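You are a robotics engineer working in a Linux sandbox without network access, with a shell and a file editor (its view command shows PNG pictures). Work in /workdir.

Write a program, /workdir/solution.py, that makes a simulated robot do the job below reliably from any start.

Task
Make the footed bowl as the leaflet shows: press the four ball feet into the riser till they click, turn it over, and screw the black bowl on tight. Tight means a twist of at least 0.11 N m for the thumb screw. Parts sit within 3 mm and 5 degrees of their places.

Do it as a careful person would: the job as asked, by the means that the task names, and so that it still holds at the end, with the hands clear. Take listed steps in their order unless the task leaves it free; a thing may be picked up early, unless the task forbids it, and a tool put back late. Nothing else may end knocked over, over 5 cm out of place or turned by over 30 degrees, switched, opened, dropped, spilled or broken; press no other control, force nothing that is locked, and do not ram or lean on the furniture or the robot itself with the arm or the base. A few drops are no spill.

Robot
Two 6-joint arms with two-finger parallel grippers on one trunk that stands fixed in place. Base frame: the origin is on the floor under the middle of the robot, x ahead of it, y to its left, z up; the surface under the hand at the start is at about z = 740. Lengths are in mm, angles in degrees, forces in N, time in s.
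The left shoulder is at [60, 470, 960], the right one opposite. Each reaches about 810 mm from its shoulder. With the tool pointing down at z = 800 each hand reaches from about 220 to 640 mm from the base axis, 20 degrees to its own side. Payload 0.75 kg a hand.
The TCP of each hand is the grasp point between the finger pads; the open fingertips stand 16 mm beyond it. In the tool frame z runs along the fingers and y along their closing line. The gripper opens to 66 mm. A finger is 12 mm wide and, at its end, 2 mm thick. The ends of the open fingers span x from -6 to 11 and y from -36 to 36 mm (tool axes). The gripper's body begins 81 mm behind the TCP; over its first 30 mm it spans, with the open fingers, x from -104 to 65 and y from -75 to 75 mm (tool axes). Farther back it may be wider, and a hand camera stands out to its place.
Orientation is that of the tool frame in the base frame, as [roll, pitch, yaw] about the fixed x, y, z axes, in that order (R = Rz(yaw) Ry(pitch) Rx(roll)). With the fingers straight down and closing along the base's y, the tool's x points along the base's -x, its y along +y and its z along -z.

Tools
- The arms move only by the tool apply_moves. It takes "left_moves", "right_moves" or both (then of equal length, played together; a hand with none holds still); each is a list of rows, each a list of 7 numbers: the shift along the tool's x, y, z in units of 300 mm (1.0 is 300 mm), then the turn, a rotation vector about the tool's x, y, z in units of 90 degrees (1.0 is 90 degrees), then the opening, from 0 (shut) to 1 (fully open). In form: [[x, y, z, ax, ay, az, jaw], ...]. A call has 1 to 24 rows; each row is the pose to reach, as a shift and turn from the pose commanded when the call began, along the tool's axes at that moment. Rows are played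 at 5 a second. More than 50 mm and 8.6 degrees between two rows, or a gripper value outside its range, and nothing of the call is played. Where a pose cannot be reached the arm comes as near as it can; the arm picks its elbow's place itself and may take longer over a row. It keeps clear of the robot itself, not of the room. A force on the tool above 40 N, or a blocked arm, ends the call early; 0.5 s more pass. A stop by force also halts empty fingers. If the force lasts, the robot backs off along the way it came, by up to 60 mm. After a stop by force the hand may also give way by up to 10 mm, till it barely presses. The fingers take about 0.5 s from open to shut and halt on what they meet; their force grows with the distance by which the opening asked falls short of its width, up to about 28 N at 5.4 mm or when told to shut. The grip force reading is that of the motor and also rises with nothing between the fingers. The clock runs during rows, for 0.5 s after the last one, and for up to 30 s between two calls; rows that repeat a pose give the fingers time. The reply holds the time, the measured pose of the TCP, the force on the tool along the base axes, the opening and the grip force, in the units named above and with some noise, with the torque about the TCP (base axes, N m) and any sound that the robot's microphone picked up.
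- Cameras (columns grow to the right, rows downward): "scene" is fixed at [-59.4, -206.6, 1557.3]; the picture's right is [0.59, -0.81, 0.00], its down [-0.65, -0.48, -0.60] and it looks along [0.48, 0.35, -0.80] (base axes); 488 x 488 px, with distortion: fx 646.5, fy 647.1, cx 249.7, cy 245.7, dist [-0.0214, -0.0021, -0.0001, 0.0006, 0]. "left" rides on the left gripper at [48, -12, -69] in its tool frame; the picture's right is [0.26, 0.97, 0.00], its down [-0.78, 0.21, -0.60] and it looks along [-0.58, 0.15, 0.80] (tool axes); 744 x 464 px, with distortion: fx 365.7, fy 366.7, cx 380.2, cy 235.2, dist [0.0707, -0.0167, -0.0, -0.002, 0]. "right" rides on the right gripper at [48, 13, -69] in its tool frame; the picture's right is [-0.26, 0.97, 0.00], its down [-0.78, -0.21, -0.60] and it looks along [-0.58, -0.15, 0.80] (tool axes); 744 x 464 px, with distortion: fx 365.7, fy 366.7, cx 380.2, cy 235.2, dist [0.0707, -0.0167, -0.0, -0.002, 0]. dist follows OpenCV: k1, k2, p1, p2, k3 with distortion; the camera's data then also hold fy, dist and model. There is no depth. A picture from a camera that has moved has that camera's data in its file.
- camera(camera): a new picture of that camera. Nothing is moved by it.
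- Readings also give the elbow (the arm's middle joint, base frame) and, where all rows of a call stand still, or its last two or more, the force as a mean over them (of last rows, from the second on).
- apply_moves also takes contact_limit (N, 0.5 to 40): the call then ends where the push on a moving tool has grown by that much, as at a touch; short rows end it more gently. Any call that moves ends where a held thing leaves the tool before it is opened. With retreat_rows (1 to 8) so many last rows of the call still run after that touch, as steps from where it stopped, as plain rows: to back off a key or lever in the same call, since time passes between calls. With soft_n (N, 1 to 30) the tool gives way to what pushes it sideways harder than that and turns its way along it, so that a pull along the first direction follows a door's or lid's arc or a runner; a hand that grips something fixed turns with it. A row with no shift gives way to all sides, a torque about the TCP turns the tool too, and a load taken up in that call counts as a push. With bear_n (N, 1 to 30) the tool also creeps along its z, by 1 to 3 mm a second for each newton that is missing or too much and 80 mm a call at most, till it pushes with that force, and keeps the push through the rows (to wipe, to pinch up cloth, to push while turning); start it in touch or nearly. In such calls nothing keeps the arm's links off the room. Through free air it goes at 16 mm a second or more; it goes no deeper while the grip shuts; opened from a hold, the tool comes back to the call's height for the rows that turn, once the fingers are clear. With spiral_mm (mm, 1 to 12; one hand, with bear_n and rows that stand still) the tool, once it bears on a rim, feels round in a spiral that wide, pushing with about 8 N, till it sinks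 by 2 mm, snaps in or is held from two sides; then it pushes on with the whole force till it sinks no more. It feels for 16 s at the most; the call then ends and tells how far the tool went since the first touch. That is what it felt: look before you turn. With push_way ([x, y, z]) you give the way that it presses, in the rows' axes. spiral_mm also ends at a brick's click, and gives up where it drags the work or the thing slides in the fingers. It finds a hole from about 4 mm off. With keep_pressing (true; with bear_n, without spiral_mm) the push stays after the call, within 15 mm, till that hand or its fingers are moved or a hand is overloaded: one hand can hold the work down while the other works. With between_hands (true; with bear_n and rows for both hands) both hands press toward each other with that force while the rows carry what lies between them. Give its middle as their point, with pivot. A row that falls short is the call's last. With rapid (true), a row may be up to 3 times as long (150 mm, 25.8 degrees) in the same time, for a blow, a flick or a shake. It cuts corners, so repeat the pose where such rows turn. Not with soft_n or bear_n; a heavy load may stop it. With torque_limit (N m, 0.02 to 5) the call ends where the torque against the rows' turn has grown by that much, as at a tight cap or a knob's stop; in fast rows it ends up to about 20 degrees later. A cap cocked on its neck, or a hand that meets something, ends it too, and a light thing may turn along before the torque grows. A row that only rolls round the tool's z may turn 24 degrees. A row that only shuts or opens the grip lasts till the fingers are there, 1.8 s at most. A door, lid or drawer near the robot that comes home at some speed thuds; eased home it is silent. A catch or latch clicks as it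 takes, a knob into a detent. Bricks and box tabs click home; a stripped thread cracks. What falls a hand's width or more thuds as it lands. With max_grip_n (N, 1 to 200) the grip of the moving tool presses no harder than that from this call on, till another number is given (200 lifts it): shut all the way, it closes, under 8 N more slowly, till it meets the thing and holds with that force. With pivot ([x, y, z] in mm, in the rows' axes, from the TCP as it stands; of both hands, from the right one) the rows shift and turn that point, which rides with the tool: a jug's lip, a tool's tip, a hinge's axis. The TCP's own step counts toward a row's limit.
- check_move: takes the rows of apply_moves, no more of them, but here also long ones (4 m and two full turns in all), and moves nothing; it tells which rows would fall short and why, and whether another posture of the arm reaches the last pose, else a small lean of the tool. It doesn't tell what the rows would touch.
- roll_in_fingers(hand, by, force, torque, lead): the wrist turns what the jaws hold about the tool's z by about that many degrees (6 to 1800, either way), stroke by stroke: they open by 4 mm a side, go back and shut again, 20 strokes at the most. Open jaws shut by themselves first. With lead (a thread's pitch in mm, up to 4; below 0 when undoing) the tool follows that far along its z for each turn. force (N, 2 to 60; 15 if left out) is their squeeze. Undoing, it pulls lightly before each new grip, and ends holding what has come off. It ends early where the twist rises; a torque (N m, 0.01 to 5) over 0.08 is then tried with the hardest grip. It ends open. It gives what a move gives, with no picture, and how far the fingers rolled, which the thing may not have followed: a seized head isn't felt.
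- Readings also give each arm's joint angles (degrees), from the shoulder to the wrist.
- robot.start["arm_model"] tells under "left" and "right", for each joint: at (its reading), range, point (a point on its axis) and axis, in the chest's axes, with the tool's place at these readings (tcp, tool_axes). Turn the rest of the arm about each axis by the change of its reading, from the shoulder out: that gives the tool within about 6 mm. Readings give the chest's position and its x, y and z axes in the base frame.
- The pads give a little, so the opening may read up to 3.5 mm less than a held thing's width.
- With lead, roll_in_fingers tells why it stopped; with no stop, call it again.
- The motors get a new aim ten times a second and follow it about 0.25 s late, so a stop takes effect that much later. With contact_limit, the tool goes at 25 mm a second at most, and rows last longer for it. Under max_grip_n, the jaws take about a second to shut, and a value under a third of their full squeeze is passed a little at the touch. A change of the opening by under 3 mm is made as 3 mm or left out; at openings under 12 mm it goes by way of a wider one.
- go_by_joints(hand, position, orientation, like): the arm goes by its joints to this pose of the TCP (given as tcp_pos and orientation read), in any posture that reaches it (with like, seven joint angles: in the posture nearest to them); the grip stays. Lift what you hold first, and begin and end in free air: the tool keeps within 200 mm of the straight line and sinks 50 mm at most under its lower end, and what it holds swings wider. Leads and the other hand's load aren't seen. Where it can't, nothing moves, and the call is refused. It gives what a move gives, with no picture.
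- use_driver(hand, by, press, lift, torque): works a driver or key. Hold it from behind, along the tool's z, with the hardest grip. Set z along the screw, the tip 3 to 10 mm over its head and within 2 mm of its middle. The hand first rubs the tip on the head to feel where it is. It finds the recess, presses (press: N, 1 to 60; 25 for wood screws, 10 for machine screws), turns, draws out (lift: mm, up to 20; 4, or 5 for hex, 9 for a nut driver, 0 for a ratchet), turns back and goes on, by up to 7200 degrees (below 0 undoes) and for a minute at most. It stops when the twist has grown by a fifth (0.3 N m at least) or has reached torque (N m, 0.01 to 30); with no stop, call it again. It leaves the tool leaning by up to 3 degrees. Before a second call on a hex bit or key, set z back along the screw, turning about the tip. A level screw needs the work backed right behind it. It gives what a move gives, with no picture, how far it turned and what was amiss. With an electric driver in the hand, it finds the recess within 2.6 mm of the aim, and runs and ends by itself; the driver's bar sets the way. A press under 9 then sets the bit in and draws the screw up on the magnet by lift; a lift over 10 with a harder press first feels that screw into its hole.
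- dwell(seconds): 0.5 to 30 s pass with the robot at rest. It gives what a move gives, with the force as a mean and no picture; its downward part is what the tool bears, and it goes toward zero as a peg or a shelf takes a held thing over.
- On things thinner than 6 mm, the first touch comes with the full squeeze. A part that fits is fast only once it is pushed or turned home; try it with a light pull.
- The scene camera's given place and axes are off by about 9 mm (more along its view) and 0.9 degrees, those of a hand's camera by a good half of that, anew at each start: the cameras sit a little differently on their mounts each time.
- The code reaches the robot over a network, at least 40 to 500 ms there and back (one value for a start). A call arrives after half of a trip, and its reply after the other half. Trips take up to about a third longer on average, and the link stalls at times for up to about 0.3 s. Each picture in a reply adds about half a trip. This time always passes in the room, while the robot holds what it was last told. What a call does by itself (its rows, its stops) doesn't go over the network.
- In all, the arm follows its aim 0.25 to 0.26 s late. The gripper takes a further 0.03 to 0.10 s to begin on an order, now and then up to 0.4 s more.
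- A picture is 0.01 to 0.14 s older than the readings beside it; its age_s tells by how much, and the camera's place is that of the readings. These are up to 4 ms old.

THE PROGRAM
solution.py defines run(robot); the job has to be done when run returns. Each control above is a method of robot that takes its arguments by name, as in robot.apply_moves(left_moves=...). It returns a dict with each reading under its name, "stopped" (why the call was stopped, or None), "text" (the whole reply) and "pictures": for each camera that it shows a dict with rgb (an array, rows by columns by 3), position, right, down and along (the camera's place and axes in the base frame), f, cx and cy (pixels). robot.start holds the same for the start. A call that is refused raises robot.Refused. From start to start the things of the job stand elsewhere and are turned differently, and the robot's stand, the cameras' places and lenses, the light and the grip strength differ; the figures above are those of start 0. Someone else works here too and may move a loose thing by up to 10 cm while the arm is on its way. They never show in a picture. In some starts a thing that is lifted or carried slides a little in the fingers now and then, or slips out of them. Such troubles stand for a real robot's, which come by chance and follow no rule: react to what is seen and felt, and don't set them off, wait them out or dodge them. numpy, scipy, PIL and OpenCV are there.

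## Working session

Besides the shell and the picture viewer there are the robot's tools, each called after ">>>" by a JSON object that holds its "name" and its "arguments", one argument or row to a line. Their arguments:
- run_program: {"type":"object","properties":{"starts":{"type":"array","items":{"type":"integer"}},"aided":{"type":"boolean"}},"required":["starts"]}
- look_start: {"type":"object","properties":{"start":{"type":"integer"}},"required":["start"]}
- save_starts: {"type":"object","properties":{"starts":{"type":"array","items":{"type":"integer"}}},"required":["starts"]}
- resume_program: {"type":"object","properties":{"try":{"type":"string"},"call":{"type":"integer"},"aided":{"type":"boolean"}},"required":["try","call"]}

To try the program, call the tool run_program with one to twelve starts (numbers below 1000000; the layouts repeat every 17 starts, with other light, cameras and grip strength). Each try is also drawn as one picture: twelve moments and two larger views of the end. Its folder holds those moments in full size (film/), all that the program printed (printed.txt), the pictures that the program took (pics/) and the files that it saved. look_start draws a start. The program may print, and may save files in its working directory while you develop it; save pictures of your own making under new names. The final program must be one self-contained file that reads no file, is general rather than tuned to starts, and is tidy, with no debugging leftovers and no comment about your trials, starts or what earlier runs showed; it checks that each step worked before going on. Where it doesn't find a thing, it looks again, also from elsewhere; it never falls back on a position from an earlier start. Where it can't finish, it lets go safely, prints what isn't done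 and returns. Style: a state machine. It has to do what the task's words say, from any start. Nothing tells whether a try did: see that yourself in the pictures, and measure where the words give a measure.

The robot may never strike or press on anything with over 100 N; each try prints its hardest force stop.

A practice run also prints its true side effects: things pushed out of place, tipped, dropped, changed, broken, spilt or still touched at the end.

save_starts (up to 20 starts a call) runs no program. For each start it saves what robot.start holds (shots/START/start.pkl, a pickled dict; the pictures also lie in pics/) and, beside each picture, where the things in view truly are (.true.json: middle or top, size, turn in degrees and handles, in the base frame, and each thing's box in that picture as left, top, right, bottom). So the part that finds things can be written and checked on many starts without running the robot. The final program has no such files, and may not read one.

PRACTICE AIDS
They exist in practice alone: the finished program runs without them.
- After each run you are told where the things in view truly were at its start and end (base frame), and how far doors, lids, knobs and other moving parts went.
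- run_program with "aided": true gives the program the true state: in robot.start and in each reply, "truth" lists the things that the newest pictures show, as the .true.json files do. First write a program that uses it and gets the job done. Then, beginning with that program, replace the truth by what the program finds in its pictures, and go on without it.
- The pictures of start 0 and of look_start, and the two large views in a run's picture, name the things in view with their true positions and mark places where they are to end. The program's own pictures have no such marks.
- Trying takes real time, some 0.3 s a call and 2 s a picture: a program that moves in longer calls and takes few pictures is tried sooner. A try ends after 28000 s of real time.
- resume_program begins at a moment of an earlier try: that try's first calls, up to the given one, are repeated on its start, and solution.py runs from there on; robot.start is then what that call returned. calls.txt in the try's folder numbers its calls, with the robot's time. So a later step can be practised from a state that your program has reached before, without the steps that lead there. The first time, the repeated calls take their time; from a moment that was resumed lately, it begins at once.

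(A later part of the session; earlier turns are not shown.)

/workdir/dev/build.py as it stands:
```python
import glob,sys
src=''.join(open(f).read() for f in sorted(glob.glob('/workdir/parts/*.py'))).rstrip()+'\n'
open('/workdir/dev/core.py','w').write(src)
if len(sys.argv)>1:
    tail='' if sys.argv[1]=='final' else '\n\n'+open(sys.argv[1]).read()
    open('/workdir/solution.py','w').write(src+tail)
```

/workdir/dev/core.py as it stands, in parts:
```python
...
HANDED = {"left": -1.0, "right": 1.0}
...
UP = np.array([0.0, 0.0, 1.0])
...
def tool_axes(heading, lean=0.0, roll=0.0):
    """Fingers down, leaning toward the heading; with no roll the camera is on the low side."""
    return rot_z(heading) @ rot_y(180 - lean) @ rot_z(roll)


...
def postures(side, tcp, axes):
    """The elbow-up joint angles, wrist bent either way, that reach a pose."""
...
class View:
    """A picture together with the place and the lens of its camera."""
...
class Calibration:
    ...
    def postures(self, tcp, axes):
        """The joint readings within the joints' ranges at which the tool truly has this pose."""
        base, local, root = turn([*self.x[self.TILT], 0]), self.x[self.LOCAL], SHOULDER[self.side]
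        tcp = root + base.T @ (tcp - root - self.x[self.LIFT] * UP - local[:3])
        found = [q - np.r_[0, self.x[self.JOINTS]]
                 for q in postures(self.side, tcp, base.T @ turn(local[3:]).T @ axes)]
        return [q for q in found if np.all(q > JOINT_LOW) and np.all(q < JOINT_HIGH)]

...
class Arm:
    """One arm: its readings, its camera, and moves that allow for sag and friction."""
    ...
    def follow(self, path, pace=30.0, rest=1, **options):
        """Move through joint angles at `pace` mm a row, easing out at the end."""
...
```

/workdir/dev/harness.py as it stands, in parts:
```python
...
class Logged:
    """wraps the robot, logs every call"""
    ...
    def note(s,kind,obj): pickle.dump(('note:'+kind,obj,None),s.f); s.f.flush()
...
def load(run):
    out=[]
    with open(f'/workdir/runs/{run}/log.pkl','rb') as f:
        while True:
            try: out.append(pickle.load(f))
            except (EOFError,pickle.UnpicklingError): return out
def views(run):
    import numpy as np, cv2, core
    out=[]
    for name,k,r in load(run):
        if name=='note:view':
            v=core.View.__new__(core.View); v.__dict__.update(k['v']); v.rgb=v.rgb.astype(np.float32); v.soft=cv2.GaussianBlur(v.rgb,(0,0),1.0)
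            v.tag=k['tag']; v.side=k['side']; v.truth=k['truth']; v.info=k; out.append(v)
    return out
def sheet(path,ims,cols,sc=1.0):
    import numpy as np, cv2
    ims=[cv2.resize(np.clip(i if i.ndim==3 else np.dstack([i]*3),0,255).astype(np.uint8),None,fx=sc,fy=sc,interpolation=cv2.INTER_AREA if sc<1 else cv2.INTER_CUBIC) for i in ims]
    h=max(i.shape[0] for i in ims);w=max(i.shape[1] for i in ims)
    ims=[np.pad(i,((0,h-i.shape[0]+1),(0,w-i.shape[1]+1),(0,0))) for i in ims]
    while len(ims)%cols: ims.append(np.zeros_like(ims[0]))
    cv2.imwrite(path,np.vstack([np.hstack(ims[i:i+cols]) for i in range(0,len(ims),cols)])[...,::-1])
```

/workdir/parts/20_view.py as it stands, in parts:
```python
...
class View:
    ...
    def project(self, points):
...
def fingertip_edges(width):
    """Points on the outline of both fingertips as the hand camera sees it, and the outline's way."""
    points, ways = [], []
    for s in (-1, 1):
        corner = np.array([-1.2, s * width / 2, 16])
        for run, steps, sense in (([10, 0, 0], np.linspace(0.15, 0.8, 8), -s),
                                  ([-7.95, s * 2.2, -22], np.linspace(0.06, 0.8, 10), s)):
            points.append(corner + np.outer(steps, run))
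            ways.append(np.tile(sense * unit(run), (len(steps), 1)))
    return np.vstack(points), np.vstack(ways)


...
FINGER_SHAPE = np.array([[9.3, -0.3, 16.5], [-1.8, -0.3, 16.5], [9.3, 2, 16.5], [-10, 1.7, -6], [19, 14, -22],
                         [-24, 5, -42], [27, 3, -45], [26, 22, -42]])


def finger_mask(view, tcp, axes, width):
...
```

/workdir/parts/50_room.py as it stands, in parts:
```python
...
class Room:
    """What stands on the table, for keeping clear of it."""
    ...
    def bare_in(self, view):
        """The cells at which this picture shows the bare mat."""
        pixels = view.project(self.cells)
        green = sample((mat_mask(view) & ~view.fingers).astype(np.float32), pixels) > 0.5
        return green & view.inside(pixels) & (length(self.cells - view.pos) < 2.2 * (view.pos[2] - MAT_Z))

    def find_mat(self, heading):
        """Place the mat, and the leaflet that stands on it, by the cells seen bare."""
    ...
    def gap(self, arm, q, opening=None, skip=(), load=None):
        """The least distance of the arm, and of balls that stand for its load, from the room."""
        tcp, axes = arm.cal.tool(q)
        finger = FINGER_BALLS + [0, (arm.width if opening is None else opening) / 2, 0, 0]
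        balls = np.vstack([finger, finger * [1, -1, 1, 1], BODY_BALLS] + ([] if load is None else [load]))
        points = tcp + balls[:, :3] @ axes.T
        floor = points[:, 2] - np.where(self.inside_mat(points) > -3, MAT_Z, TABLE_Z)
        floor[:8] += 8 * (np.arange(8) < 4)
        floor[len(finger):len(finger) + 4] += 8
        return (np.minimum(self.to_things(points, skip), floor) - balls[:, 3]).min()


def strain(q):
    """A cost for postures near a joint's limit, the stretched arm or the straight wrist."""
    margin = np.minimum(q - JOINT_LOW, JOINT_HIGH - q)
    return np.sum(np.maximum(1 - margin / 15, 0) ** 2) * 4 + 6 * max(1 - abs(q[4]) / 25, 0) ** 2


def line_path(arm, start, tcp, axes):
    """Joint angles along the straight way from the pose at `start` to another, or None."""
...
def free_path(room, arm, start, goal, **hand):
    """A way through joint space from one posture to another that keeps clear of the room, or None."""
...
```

View /workdir/tmp/a.png

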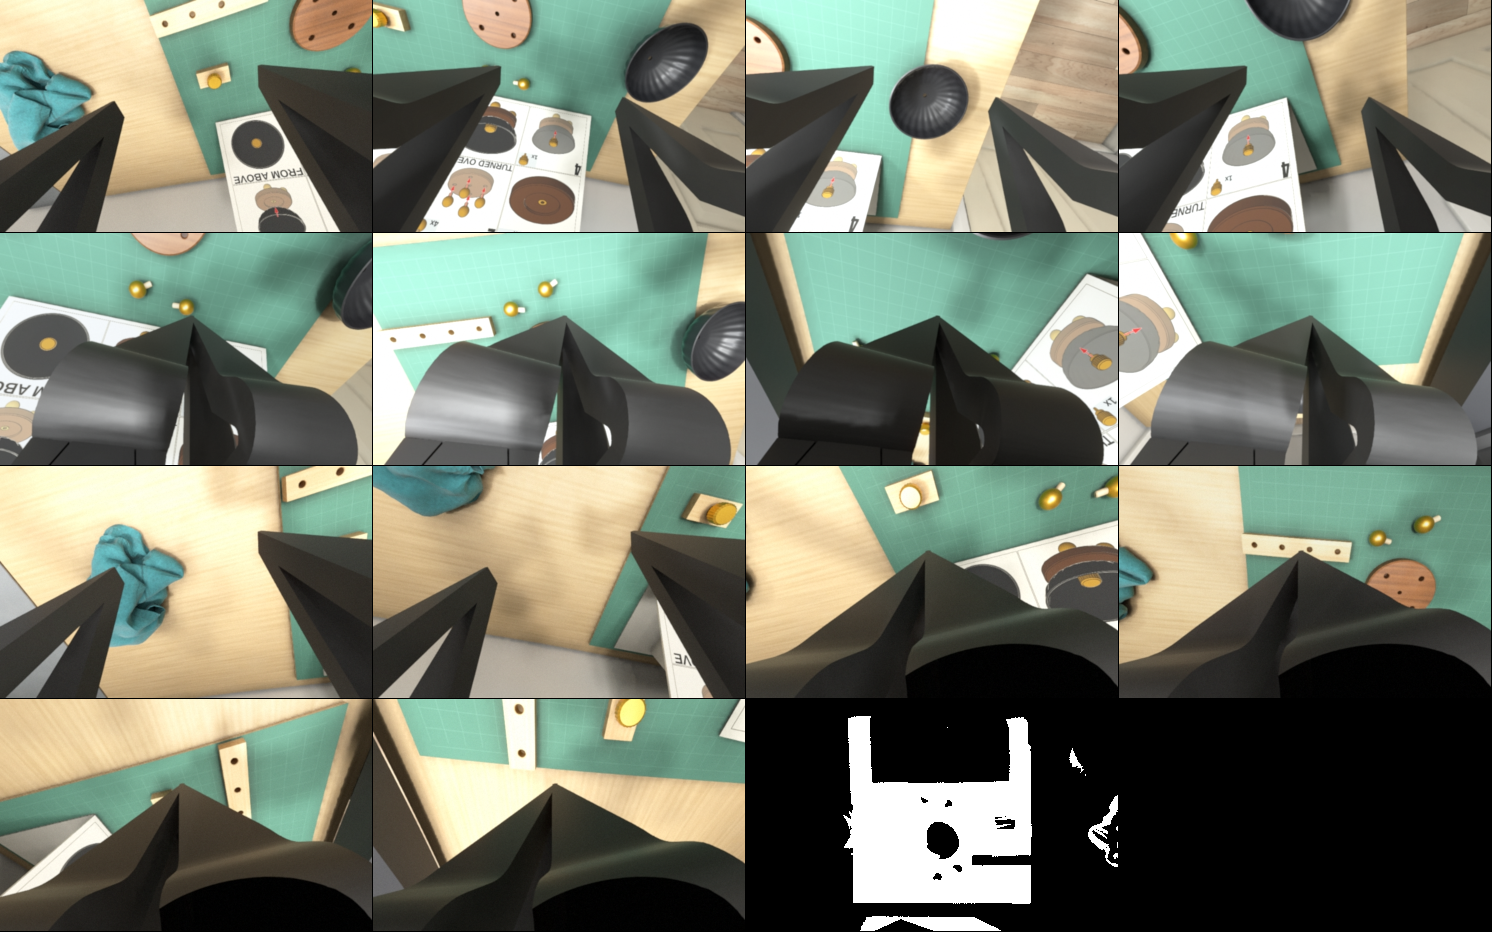

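```bash
cd /workdir; python3 - <<'EOF'
import json,glob
for s in range(17):
    th={}
    for f in glob.glob(f'shots/{s}/pics/*.true.json'):
        for t in json.load(open(f))['things']: th[(t['name'],tuple(t['centre']))]=t
    g=lambda n:[t for k,t in th.items() if k[0]==n]
    f=lambda t:'%d,%d'%tuple(t['centre'][:2])
    print(s,'R',[f(t) for t in g('round riser')],'B',[f(t)+'/%d'%t['tilt'] for t in g('black bowl')],'F',' '.join(f(t)+',%d/%d'%(t['centre'][2]-700,t['tilt']) for t in g('ball foot')))
EOF
```

```text
0 R ['387,65'] B ['400,348/14'] F 506,110,60/81 493,44,59/66 304,17,60/81 277,77,60/81
1 R ['457,190'] B ['479,467/18'] F 539,182,60/81 431,43,60/81 456,286,60/81 349,-51,60/81
2 R ['477,79'] B ['487,355/18'] F 579,-247,50/66 332,-126,60/81 524,163,60/81 420,-249,50/66
3 R ['437,235'] B ['479,452/0'] F 341,-59,50/66 510,94,60/81 299,165,60/81 438,54,60/81
4 R ['473,160'] B ['494,419/0'] F 486,-123,50/66 560,-13,59/66 560,174,60/81 555,80,60/81
5 R ['382,242'] B ['424,391/0'] F 399,-130,51/81 322,396,60/81 359,151,60/81 288,-148,50/66
6 R ['391,232'] B ['429,403/0'] F 326,-57,50/66 407,-11,60/81 511,272,60/81 530,118,60/81
7 R ['380,183'] B ['410,377/0'] F 237,-30,60/81 392,-99,57/180 476,192,60/81 297,258,60/81
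8 R ['423,141'] B ['363,347/0'] F 334,185,60/81 553,192,60/81 569,-104,60/81 438,-206,57/180
9 R ['380,90'] B ['444,308/0'] F 285,52,60/81 503,-29,59/66 474,-128,60/81 295,-235,51/81
10 R ['389,159'] B ['452,317/0'] F 267,57,60/81 417,17,60/81 353,-38,60/81 334,-140,56/140
11 R ['430,78'] B ['447,355/18'] F 314,-226,51/81 324,-72,60/81 553,-169,60/81 486,-163,60/81
12 R ['388,123'] B ['339,330/0'] F 484,90,60/81 517,13,60/81 459,237,60/81 510,-101,60/81
13 R ['436,24'] B ['372,179/0'] F 472,-255,52/89 314,-30,60/81 561,-89,60/81 528,27,60/81
14 R ['413,269'] B ['431,497/0'] F 298,182,60/81 518,-128,50/66 535,23,60/81 424,130,60/81
15 R ['423,127'] B ['427,359/0'] F 555,-28,60/81 538,53,60/81 304,-63,60/81 424,-7,60/81
16 R ['394,35'] B ['440,272/0'] F 293,212,60/81 255,-324,51/81 537,-35,60/81 410,-126,60/81
```

```bash
cd /workdir; python3 - <<'EOF'
s=open('parts/20_view.py').read()
s=s.replace("""                         [-24, 5, -42], [27, 3, -45], [26, 22, -42]])
""","""                         [-24, 5, -42], [27, 3, -45], [26, 22, -42]])
KNUCKLE_SHAPE = np.array([[x, y, z] for x, z in ((30, -42), (30, -62), (-24, -42)) for y in (0, 28)])
""")
s=s.replace("""    for s in (-1, 1):
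        corners = (FINGER_SHAPE + [0, width / 2, 0]) * [1, s, 1]
        cv2.fillConvexPoly(mask, cv2.convexHull(view.project(tcp + corners @ axes.T).astype(np.int32)), 1)
""","""    for s in (-1, 1):
        for shape in (FINGER_SHAPE, KNUCKLE_SHAPE):
            corners = view.project(tcp + ((shape + [0, width / 2, 0]) * [1, s, 1]) @ axes.T)
            cv2.fillConvexPoly(mask, cv2.convexHull(corners.astype(np.int32)), 1)
""")
open('parts/20_view.py','w').write(s)
s=open('parts/50_room.py').read()
s=s.replace("""        floor[:8] += 8 * (np.arange(8) < 4)
        floor[len(finger):len(finger) + 4] += 8
""","""        floor[balls[:, 3] < 4] += 8
""")
s+='''

@dataclass
class Reach:
    """A posture at a piece of work, and the way in to it from a posture that stands off."""
    cost: float
    axes: np.ndarray
    way_in: list
    gap: float


def best_reach(room, arm, point, grip_at, choices, standoff, rise=None, **hand):
    """The best of (tool axes, cost) choices for bringing a point of the tool to a place, or None.

    The way in comes along the tool's z, or straight down where `rise` is set.
    """
    now, options = arm.q, []
    for axes, cost in choices:
        tcp = point - axes @ grip_at
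        options += [(cost + strain(q) + np.abs(q - now).max() / 400, q, tcp, axes)
                    for q in arm.cal.postures(tcp, axes)]
    best = None
    for cost, q, tcp, axes in sorted(options, key=lambda o: o[0]):
        if best and cost >= best.cost:
            break
        gap = room.gap(arm, q, **hand)
        cost += 3 * max(1 - gap / 8, 0) ** 2
        if gap < 0 or (best and cost >= best.cost):
            continue
        way_out = line_path(arm, q, tcp + standoff * (UP if rise else -axes[:, 2]), axes)
        if way_out and min(room.gap(arm, w, **hand) for w in way_out) > min(gap, 5) - 1:
            cost += strain(way_out[-1]) / 2
            if not best or cost < best.cost:
                best = Reach(cost, axes, way_out[::-1] + [q], gap)
    return best
'''
open('parts/50_room.py','w').write(s)
EOF
cat > dev/t1.py <<'EOF'
import sys; sys.path.insert(0,'/workdir/dev')
from harness import Logged
import pickle, copy
SURVEY=[(330,400,1030,0,-12),(400,400,1030,0,5),(470,120,1000,0,0),(420,100,1020,0,-12),(300,80,1000,-10,-15),(400,200,960,-80,10),(400,150,960,70,0)]
def goq(room,arm,q,pace=40,**hand):
    path=free_path(room,arm,arm.q,q,**hand)
    if path is None: print('no path'); return None
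    r=arm.follow(path,pace)
    if r['stopped'] or np.abs(arm.q-q).max()>1: print(arm.side,'err',(arm.q-q).round(2),r['stopped'],round(r['time'],1))
    return q
def goto(room,arm,tcp,axes,pace=40,**hand):
    qs=arm.cal.postures(np.array(tcp,float),axes)
    if not qs: print('unreachable',tcp); return None
    return goq(room,arm,min(qs,key=lambda q:strain(q)+np.abs(q-arm.q).max()/60),pace,**hand)
def run(robot):
    robot=Logged(robot); rd=dict(robot.start); room=Room()
    arms={s:Arm(robot,s,rd) for s in ('left','right')}
    truth={}
    def look(arm,tag,**k):
        v=arm.look(); room.bare|=room.bare_in(v); w=copy.copy(v); w.rgb=v.rgb.astype(np.uint8); del w.soft
        for t in robot.truth: truth[(t['name'],tuple(t['centre']))]=t
        robot.note('view',dict(tag=tag,side=arm.side,v=w.__dict__,truth=robot.truth,fits=(arm.cal.grid_fits,arm.cal.finger_fits),**k)); return v
    def park(arm):
        s=-HANDED[arm.side]; goto(room,arm,(380,s*470,1040),tool_axes(0))
    look(arms['right'],'start'); park(arms['right'])
    for side in ('left','right'):
        arm=arms[side]; s=-HANDED[side]
        if side=='left': look(arm,'start')
        for k,(x,y,z,h,l) in enumerate(SURVEY):
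            goto(room,arm,(x,s*y,z),tool_axes(s*h,l)); look(arm,'survey')
        print(side,arm.cal.grid_fits,arm.cal.finger_fits)
        park(arm)
    room.find_mat(arms['left'].cal.x[13]); print('mat',room.mat_near,room.mat_middle,room.leaflet_foot)
    robot.note('room',room.__dict__)
    T=list(truth.values())
    for k,t in enumerate(T):
        if t['name'] in('round riser','black bowl','ball foot','thumb screw'):
            room.things[k]=(np.array(t['centre']),t['size'][0]/2,t['foot_top_z'][1])
    done=set()
    for side in ('left','right'):
        arm=arms[side]
        for k in list(room.things):
            t=T[k]; c=np.array(t['centre'],float)
            if k in done: continue
            far={'round riser':130,'black bowl':170}.get(t['name'],70)
            rng=np.random.default_rng(k)
            for rep in range(2):
                ch=[(tool_axes(h,l,r),rng.random()+abs(l-(0,30)[rep])/20) for h in range(0,360,20) for l in (0,15,30) for r in (0,180)]
                re=best_reach(room,arm,c,np.array([3.,0,far]),ch,15)
                if re is None: continue
                if goq(room,arm,re.way_in[-1]) is None: continue
                look(arm,t['name'],target=t); done.add(k)
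        park(arm)
    print('missed',[T[k]['name'] for k in room.things if k not in done])
EOF
python3 dev/build.py dev/t1.py; python3 -c "import solution"
```

```text
(no output)
```

>>> {"name": "run_program", "arguments": {
  "starts": [2,4,7,8,10,13],
  "aided": true
}}

```text
start 2: the program ran to its end; ended at 143 s after 67 calls; force stops 0; side effects: none; picture: runs/009_start2/film.png
truly, at the start (base frame, mm): round riser middle [477.0, 79.0, 758.0], turned -94.0 degrees; black bowl middle [487.0, 355.0, 772.0], turned 174.0 degrees; ball foot middle [579.0, -247.0, 750.0], turned 144.0 degrees; ball foot middle [332.0, -126.0, 760.0], turned 179.0 degrees; ball foot middle [524.0, 163.0, 760.0], turned 6.0 degrees; ball foot middle [420.0, -249.0, 750.0], turned 102.0 degrees; thumb screw middle [514.0, -114.0, 770.0], turned -94.0 degrees; bowl project board middle [567.0, 73.0, 752.0], turned -94.0 degrees
truly, at the end (base frame, mm): round riser middle [477.0, 79.0, 758.0], turned -94.0 degrees; black bowl middle [487.0, 355.0, 772.0], turned 174.0 degrees; ball foot middle [579.0, -247.0, 750.0], turned 144.0 degrees; ball foot middle [332.0, -126.0, 760.0], turned 179.0 degrees; ball foot middle [524.0, 163.0, 760.0], turned 6.0 degrees; ball foot middle [420.0, -249.0, 750.0], turned 102.0 degrees; thumb screw middle [514.0, -114.0, 770.0], turned -94.0 degrees; teal t-shirt middle [528.0, -489.0, 772.0], its own corners (two of the hem, then the upper outer ends) [[503.0, -516.0, 741.0], [513.0, -457.0, 741.0], [498.0, -398.0, 741.0], [572.0, -533.0, 741.0]], the middle of its top edge [543.0, -465.0, 801.0], 19% lying open
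left err [-0.01  2.29 -3.91  0.18  1.9   0.62] None 15.3
left 8 4
right 8 4
mat 282.0 90.0 663.0
missed []

start 4: the program ran to its end; ended at 120 s after 69 calls; force stops 0; side effects: none; picture: runs/009_start4/film.png
truly, at the start (base frame, mm): round riser middle [473.0, 160.0, 758.0], turned -91.0 degrees; black bowl middle [494.0, 419.0, 774.0], turned -71.0 degrees; ball foot middle [486.0, -123.0, 750.0], turned -177.0 degrees; ball foot middle [560.0, -13.0, 759.0], turned -108.0 degrees; ball foot middle [560.0, 174.0, 760.0], turned 79.0 degrees; ball foot middle [555.0, 80.0, 760.0], turned -109.0 degrees; thumb screw middle [518.0, -31.0, 770.0], turned -91.0 degrees; teal t-shirt middle [528.0, -289.0, 772.0], its own corners (two of the hem, then the upper outer ends) [[503.0, -316.0, 741.0], [513.0, -257.0, 741.0], [498.0, -198.0, 741.0], [572.0, -333.0, 741.0]], the middle of its top edge [543.0, -265.0, 801.0], 19% lying open; bowl project board middle [562.0, 158.0, 752.0], turned -91.0 degrees; bowl leaflet middle [736.0, 154.0, 882.0], turned -91.0 degrees
truly, at the end (base frame, mm): round riser middle [473.0, 160.0, 758.0], turned -91.0 degrees; black bowl middle [494.0, 419.0, 774.0], turned -71.0 degrees; ball foot middle [486.0, -123.0, 750.0], turned -177.0 degrees; ball foot middle [560.0, -13.0, 759.0], turned -108.0 degrees; ball foot middle [560.0, 174.0, 760.0], turned 79.0 degrees; ball foot middle [555.0, 80.0, 760.0], turned -109.0 degrees; thumb screw middle [518.0, -31.0, 770.0], turned -91.0 degrees; beige diamond middle [410.0, -667.0, 748.0], turned -94.0 degrees; teal t-shirt middle [528.0, -289.0, 772.0], its own corners (two of the hem, then the upper outer ends) [[503.0, -316.0, 741.0],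 [513.0, -257.0, 741.0], [498.0, -198.0, 741.0], [572.0, -333.0, 741.0]], the middle of its top edge [543.0, -265.0, 801.0], 19% lying open; beige diamond middle [485.0, -667.0, 748.0], turned -68.0 degrees; black diamond middle [560.0, -667.0, 757.0], turned -106.0 degrees
unreachable (420, 100.0, 1020)
left 8 4
right 5 4
mat 273.0 165.0 657.0
missed []

start 7: the program ran to its end; ended at 120 s after 66 calls; force stops 0; side effects: none; picture: runs/009_start7/film.png
truly, at the start (base frame, mm): round riser middle [380.0, 183.0, 758.0], turned -95.0 degrees; black bowl middle [410.0, 377.0, 774.0], turned 39.0 degrees; ball foot middle [237.0, -30.0, 760.0], turned 65.0 degrees; ball foot middle [392.0, -99.0, 757.0], turned 113.0 degrees; ball foot middle [476.0, 192.0, 760.0], turned -131.0 degrees; ball foot middle [297.0, 258.0, 760.0], turned 161.0 degrees; thumb screw middle [413.0, -11.0, 770.0], turned -95.0 degrees; bowl project board middle [470.0, 174.0, 752.0], turned -95.0 degrees; bowl leaflet middle [643.0, 159.0, 882.0], turned -95.0 degrees; teal t-shirt middle [428.0, -389.0, 772.0], its own corners (two of the hem, then the upper outer ends) [[403.0, -416.0, 741.0], [413.0, -357.0, 741.0], [398.0, -298.0, 741.0], [472.0, -433.0, 741.0]], the middle of its top edge [443.0, -365.0, 801.0], 19% lying open
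truly, at the end (base frame, mm): round riser middle [380.0, 183.0, 758.0], turned -95.0 degrees; black bowl middle [365.0, 316.0, 774.0], turned 40.0 degrees; ball foot middle [237.0, -30.0, 760.0], turned 65.0 degrees; ball foot middle [392.0, -99.0, 757.0], turned 113.0 degrees; ball foot middle [476.0, 192.0, 760.0], turned -131.0 degrees; ball foot middle [297.0, 258.0, 760.0], turned 161.0 degrees; thumb screw middle [413.0, -11.0, 770.0], turned -95.0 degrees; teal t-shirt middle [428.0, -389.0, 772.0], its own corners (two of the hem, then the upper outer ends) [[403.0, -416.0, 741.0], [413.0, -357.0, 741.0], [398.0, -298.0, 741.0], [472.0, -433.0, 741.0]], the middle of its top edge [443.0, -365.0, 801.0], 19% lying open; black diamond middle [460.0, -767.0, 757.0], turned -106.0 degrees; beige diamond middle [385.0, -767.0, 748.0], turned -68.0 degrees; beige diamond middle [310.0, -767.0, 748.0], turned -94.0 degrees; bowl project board middle [470.0, 174.0, 752.0], turned -95.0 degrees
unreachable (420, 100.0, 1020)
left 8 4
right err [ 0.02  0.79 -1.28 -0.09  0.73  0.13] None 38.2
right 5 4
mat 168.0 201.0 534.0
missed []

start 8: the program ran to its end; ended at 134 s after 68 calls; force stops 0; side effects: none; picture: runs/009_start8/film.png
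truly, at the start (base frame, mm): round riser middle [423.0, 141.0, 758.0], turned -87.0 degrees; black bowl middle [363.0, 347.0, 774.0], turned 98.0 degrees; ball foot middle [334.0, 185.0, 760.0], turned 120.0 degrees; ball foot middle [553.0, 192.0, 760.0], turned 73.0 degrees; ball foot middle [569.0, -104.0, 760.0], turned -8.0 degrees; ball foot middle [438.0, -206.0, 757.0], turned 160.0 degrees; thumb screw middle [483.0, -46.0, 770.0], turned -87.0 degrees; bowl project board middle [513.0, 146.0, 752.0], turned -87.0 degrees; bowl leaflet middle [687.0, 155.0, 882.0], turned -87.0 degrees
truly, at the end (base frame, mm): round riser middle [423.0, 141.0, 758.0], turned -87.0 degrees; ball foot middle [334.0, 185.0, 760.0], turned 120.0 degrees; ball foot middle [553.0, 192.0, 760.0], turned 73.0 degrees; ball foot middle [569.0, -104.0, 760.0], turned -8.0 degrees; ball foot middle [422.0, -245.0, 750.0], turned 156.0 degrees; thumb screw middle [483.0, -46.0, 770.0], turned -87.0 degrees; teal t-shirt middle [478.0, -438.0, 772.0], its own corners (two of the hem, then the upper outer ends) [[453.0, -466.0, 741.0], [464.0, -407.0, 741.0], [448.0, -348.0, 741.0], [523.0, -483.0, 741.0]], the middle of its top edge [493.0, -415.0, 801.0], 19% lying open
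left 8 4
right err [-0.07 -0.34  1.21  0.04 -0.73  0.01] None 40.2
right 5 4
mat 240.0 108.0 606.0
missed []

start 10: the program ran to its end; ended at 126 s after 67 calls; force stops 0; side effects: none; picture: runs/009_start10/film.png
truly, at the start (base frame, mm): round riser middle [389.0, 159.0, 758.0], turned -94.0 degrees; black bowl middle [452.0, 317.0, 774.0], turned -36.0 degrees; ball foot middle [267.0, 57.0, 760.0], turned 157.0 degrees; ball foot middle [417.0, 17.0, 760.0], turned -59.0 degrees; ball foot middle [353.0, -38.0, 760.0], turned 152.0 degrees; ball foot middle [334.0, -140.0, 756.0], turned -43.0 degrees; thumb screw middle [425.0, -34.0, 770.0], turned -94.0 degrees; bowl project board middle [479.0, 153.0, 752.0], turned -94.0 degrees; teal t-shirt middle [428.0, -339.0, 772.0], its own corners (two of the hem, then the upper outer ends) [[403.0, -366.0, 741.0], [413.0, -307.0, 741.0], [398.0, -248.0, 741.0], [472.0, -383.0, 741.0]], the middle of its top edge [443.0, -315.0, 801.0], 19% lying open; bowl leaflet middle [652.0, 140.0, 882.0], turned -94.0 degrees
truly, at the end (base frame, mm): round riser middle [389.0, 159.0, 758.0], turned -94.0 degrees; black bowl middle [452.0, 317.0, 774.0], turned -36.0 degrees; ball foot middle [267.0, 57.0, 760.0], turned 157.0 degrees; ball foot middle [417.0, 17.0, 760.0], turned -59.0 degrees; ball foot middle [353.0, -38.0, 760.0], turned 152.0 degrees; ball foot middle [334.0, -140.0, 756.0], turned -43.0 degrees; thumb screw middle [425.0, -34.0, 770.0], turned -94.0 degrees; teal t-shirt middle [428.0, -339.0, 772.0], its own corners (two of the hem, then the upper outer ends) [[403.0, -366.0, 741.0], [413.0, -307.0, 741.0], [398.0, -248.0, 741.0], [472.0, -383.0, 741.0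]], the middle of its top edge [443.0, -315.0, 801.0], 19% lying open; beige diamond middle [385.0, -717.0, 748.0], turned -68.0 degrees; black diamond middle [460.0, -717.0, 757.0], turned -106.0 degrees; beige diamond middle [310.0, -717.0, 748.0], turned -94.0 degrees; bowl project board middle [479.0, 153.0, 752.0], turned -94.0 degrees
left err [ 0.    1.68 -2.14 -0.15  0.99  0.23] None 13.1
left 8 4
right 5 4
mat 177.0 183.0 555.0
missed []

start 13: the program ran to its end; ended at 132 s after 70 calls; force stops 0; side effects: none; picture: runs/009_start13/film.png
truly, at the start (base frame, mm): round riser middle [436.0, 24.0, 758.0], turned -89.0 degrees; black bowl middle [372.0, 179.0, 774.0], turned -177.0 degrees; ball foot middle [472.0, -255.0, 752.0], turned -43.0 degrees; ball foot middle [314.0, -30.0, 760.0], turned -156.0 degrees; ball foot middle [561.0, -89.0, 760.0], turned -91.0 degrees; ball foot middle [528.0, 27.0, 760.0], turned 114.0 degrees; thumb screw middle [490.0, -165.0, 770.0], turned -89.0 degrees; bowl project board middle [526.0, 26.0, 752.0], turned -89.0 degrees; teal t-shirt middle [478.0, -439.0, 772.0], its own corners (two of the hem, then the upper outer ends) [[453.0, -466.0, 741.0], [463.0, -407.0, 741.0], [448.0, -348.0, 741.0], [522.0, -483.0, 741.0]], the middle of its top edge [493.0, -415.0, 801.0], 19% lying open; bowl leaflet middle [700.0, 30.0, 882.0], turned -89.0 degrees
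truly, at the end (base frame, mm): round riser middle [436.0, 24.0, 758.0], turned -89.0 degrees; black bowl middle [372.0, 179.0, 774.0], turned -177.0 degrees; ball foot middle [472.0, -255.0, 752.0], turned -43.0 degrees; ball foot middle [314.0, -30.0, 760.0], turned -156.0 degrees; ball foot middle [561.0, -89.0, 760.0], turned -91.0 degrees; ball foot middle [528.0, 27.0, 760.0], turned 114.0 degrees; thumb screw middle [490.0, -165.0, 770.0], turned -89.0 degrees; teal t-shirt middle [478.0, -439.0, 772.0], its own corners (two of the hem, then the upper outer ends) [[453.0, -466.0, 741.0], [463.0, -407.0, 741.0], [448.0, -348.0, 741.0], [522.0, -483.0, 741.0]], the middle of its top edge [493.0, -415.0, 801.0], 19% lying open
left 8 4
right err [ 0.17 -0.45  1.33 -0.08 -0.76 -0.07] None 37.8
right 8 4
mat 240.0 -6.0 609.0
right err [ 0.15 -0.63  0.79 -0.17 -1.14 -0.1 ] None 110.0
missed []
```

```bash
cd /workdir/dev; python3 -c "
from harness import *
import numpy as np, core
for run,t in (('009_start2',15.3),('009_start7',38.2),('009_start8',40.2),('009_start10',13.1),('009_start13',37.8),('009_start13',110.0)):
    for n,k,r in load(run):
        if n=='apply_moves' and abs(r['time']-t)<0.06:
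            s='left' if 'left_moves' in k else 'right'
            print(run,r[s+'_joint angles'],r['text'][:200].replace('\n',' | '))
R=[]
import glob
for run in glob.glob('../runs/009*'):
    for n,k,r in load(run.split('/')[-1]):
        if n=='apply_moves':
            s='left' if 'left_moves' in k else 'right'; R.append(r[s+'_joint angles'][3])
print(sorted(R)[:30])
vs=[v for run in ('009_start2','009_start4','009_start7','009_start8','009_start10','009_start13') for v in views(run) if v.tag=='ball foot']
ims=[]
for v in vs:
    p=v.project(np.array(v.info['target']['centre'],float)).astype(int); im=np.pad(v.rgb,((100,100),(100,100),(0,0)))
    ims.append(im[p[1]+100-80:p[1]+100+80,p[0]+100-80:p[0]+100+80])
sheet('../tmp/a.png',ims,10,1)"
```

```text
009_start2 [42.5, 50.3, 0.0, 18.5, 10.6, 119.7, 45.2] time: 15.3 | left_tcp_pos: [420.5, 96.5, 1019.3] | left_orientation: [-178.7, -12.7, 178.1] | left_wrist_force: [1.4, -1.5, 1.4] | left_moment: [0.04, 0.03, 0.02] | left_width: 65.9 | left_grip_force: 0.2 | left_jo
009_start7 [42.6, 49.3, 0.0, 22.6, 8.5, 115.7, 45.6] time: 38.2 | left_tcp_pos: [380.2, 470.1, 1040.3] | left_orientation: [180.0, 0.1, 177.4] | left_wrist_force: [2.3, -1.0, 0.4] | left_moment: [0.02, 0.01, 0.02] | left_width: 66.0 | left_grip_force: 0.2 | left_join
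009_start8 [40.5, 41.4, 0.0, 38.8, 0.0, 100.3, 40.6] time: 40.2 | left_tcp_pos: [384.9, 461.9, 1040.3] | left_orientation: [-177.7, 2.1, 177.4] | left_wrist_force: [1.6, -0.1, -0.9] | left_moment: [0.01, -0.04, 0.02] | left_width: 65.9 | left_grip_force: 0.1 | left_j
009_start10 [42.7, 49.6, 0.0, 21.0, 7.2, 118.0, 46.7] time: 13.1 | left_tcp_pos: [427.4, 101.5, 1012.6] | left_orientation: [178.5, -10.7, -178.7] | left_wrist_force: [3.2, -2.4, 0.6] | left_moment: [0.06, -0.02, -0.01] | left_width: 66.0 | left_grip_force: 0.1 | left
009_start13 [40.5, 41.3, 0.0, 38.8, -0.2, 98.0, 41.5] time: 37.8 | left_tcp_pos: [380.8, 464.0, 1040.1] | left_orientation: [-178.6, 0.2, 179.7] | left_wrist_force: [2.8, -0.3, 1.1] | left_moment: [0.03, -0.02, 0.05] | left_width: 66.0 | left_grip_force: 0.1 | left_jo
009_start13 [41.8, 54.2, 0.0, 48.1, -10.8, 63.8, -133.7] time: 110.0 | left_tcp_pos: [379.9, 463.9, 1038.6] | left_orientation: [-178.8, 0.5, 179.8] | left_wrist_force: [0.8, -0.8, -0.3] | left_moment: [0.0, -0.02, -0.06] | left_width: 66.0 | left_grip_force: 0.1 | left_
[18.5, 21.0, 21.7, 22.3, 22.4, 22.5, 22.6, 22.6, 22.8, 22.9, 34.1, 34.4, 34.4, 36.7, 37.1, 37.5, 37.6, 37.6, 37.8, 37.9, 38.1, 38.1, 38.2, 38.8, 38.8, 40.9, 42.0, 43.0, 44.3, 46.8]
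```

View /workdir/tmp/a.png

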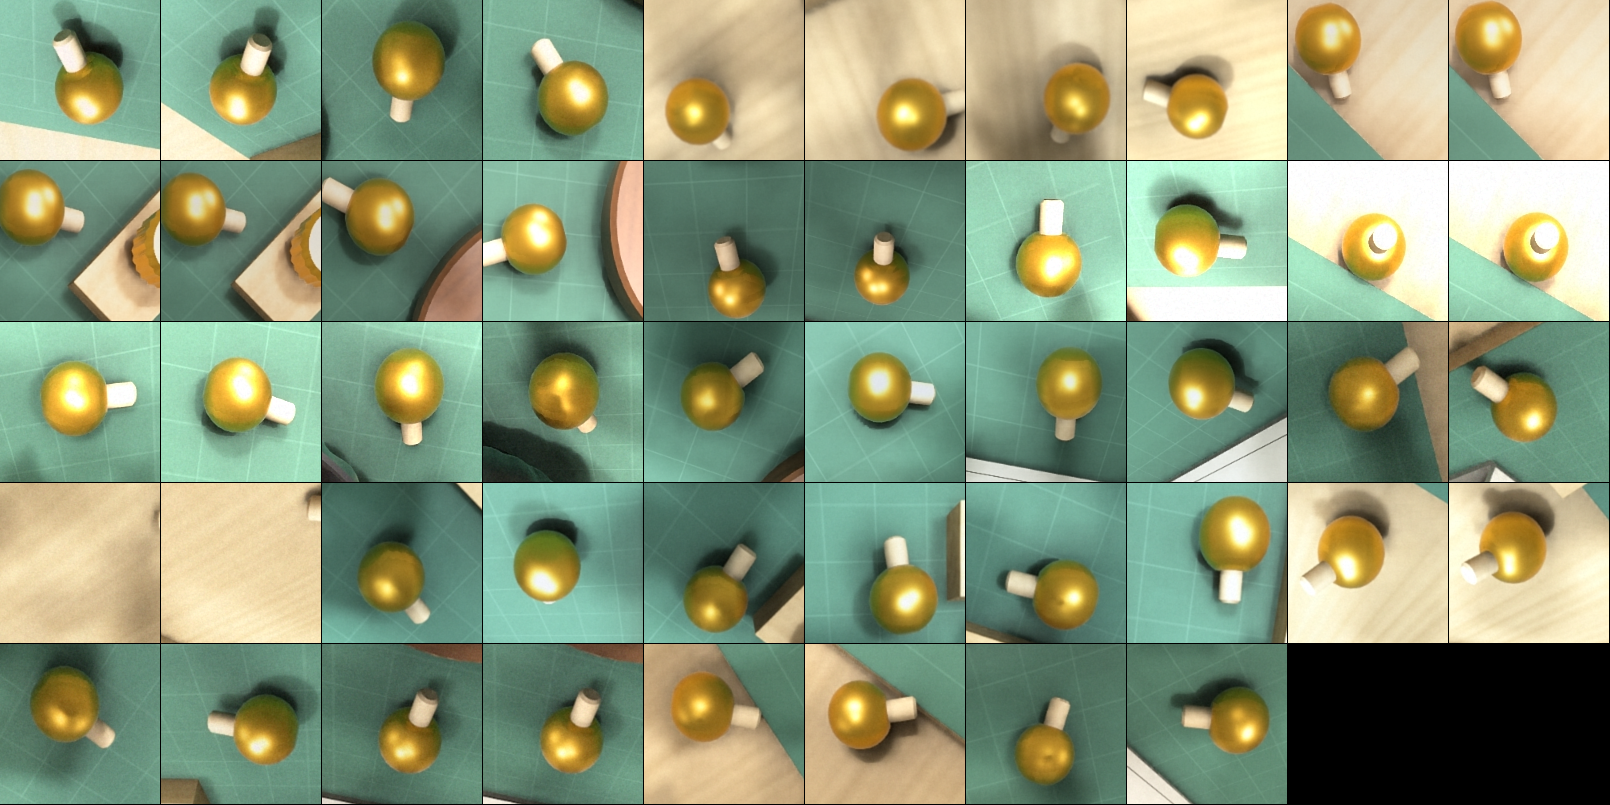

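```bash
cd /workdir; ls runs/009_start7/film | head -20; cd dev; python3 -c "
from harness import *
import numpy as np, cv2, glob
vs=views('009_start7')
v=[v for v in vs if v.tag=='survey']
ims=[v[5].rgb,v[6].rgb]
f=sorted(glob.glob('../runs/009_start7/film/*'))
ims+=[cv2.resize(cv2.imread(x)[...,::-1],(620,464)) for x in (f[4],f[-1])]
sheet('../tmp/a.png',ims,2,1)
for w in v[5:7]: print(w.pos.round(),w.axes.T.round(2))"
```

```text
00_0s.png
01_11s.png
02_18s.png
03_29s.png
04_44s.png
05_55s.png
06_62s.png
07_73s.png
08_85s.png
09_99s.png
10_106s.png
11_120s.png
[ 375.  254. 1017.] [[ 0.91  0.42 -0.05]
 [ 0.32 -0.61  0.72]
 [ 0.27 -0.67 -0.69]]
[ 399.  102. 1025.] [[-1.    0.09 -0.  ]
 [ 0.07  0.79  0.61]
 [ 0.06  0.6  -0.8 ]]
```

View /workdir/tmp/a.png

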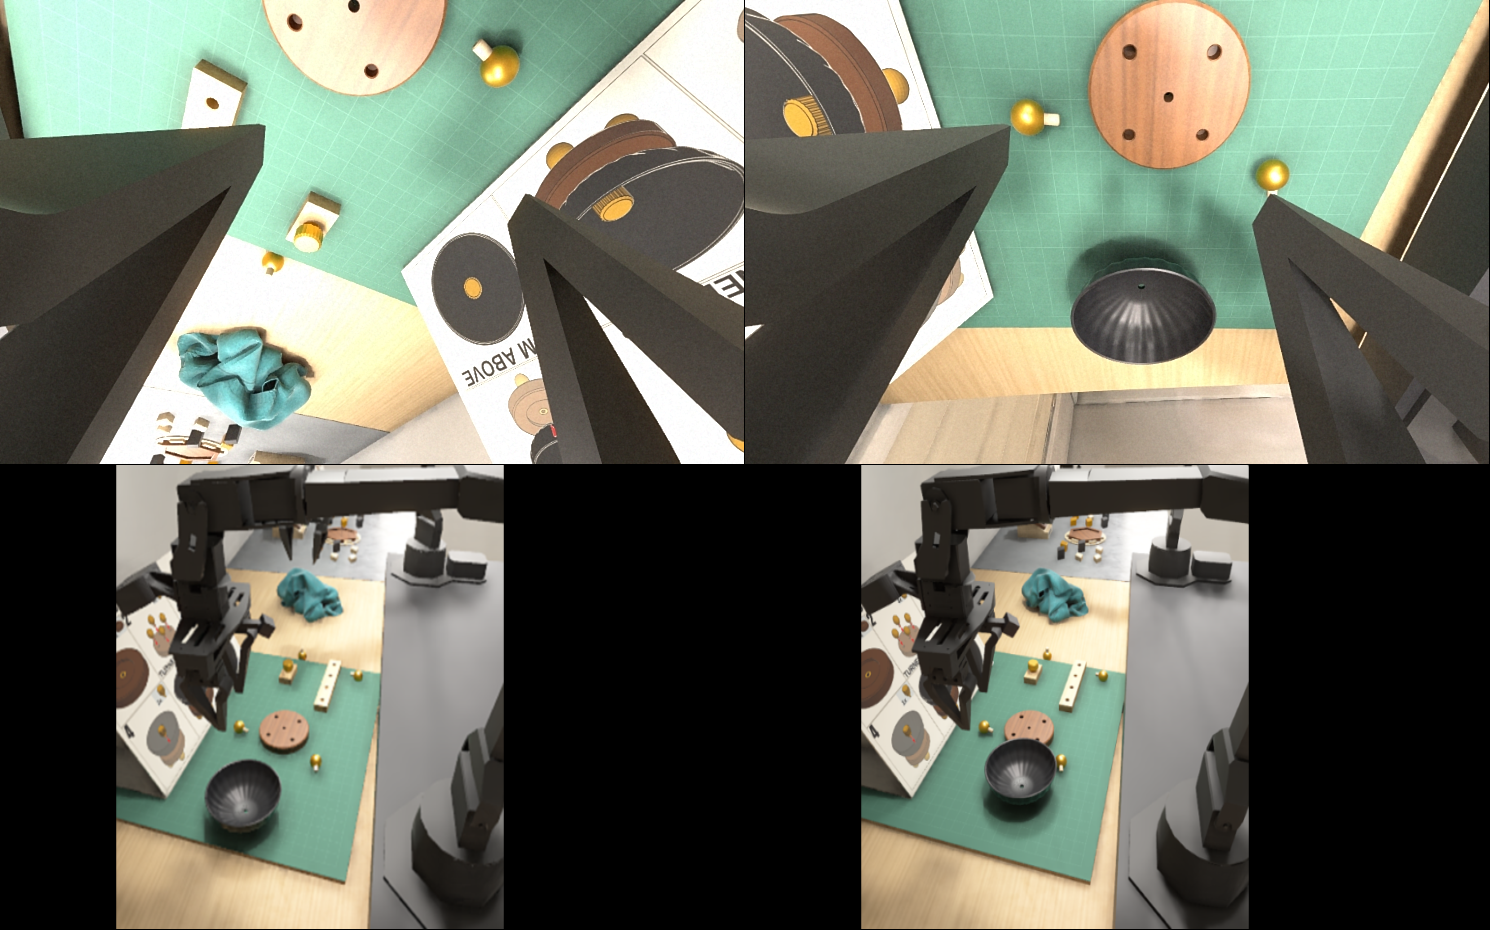

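```bash
cd /workdir/dev; python3 -c "
from harness import *
import numpy as np, cv2, pickle, core
ims=[]
for s in (0,7,3,5,9,12):
    st=pickle.load(open(f'../shots/{s}/start.pkl','rb')); v=core.View(st['pictures']['scene']); im=v.rgb.astype(np.uint8).copy()
    print(s,v.pos.round())
    for (x,z),col in (((160,833),(255,0,0)),((190,833),(0,0,255))):
        p=v.project(np.array([[x,y,z] for y in range(-500,501,25)],float))
        for a in p: cv2.circle(im,tuple(int(t) for t in a),1,col,-1)
    ims.append(im)
sheet('../tmp/a.png',ims,3,1)"
```

```text
0 [ -59. -207. 1557.]
7 [ 215.  853. 1341.]
3 [-110. -330. 1328.]
5 [  65.  764. 1854.]
9 [ 127.  745. 1326.]
12 [ 174.  364. 1681.]
```

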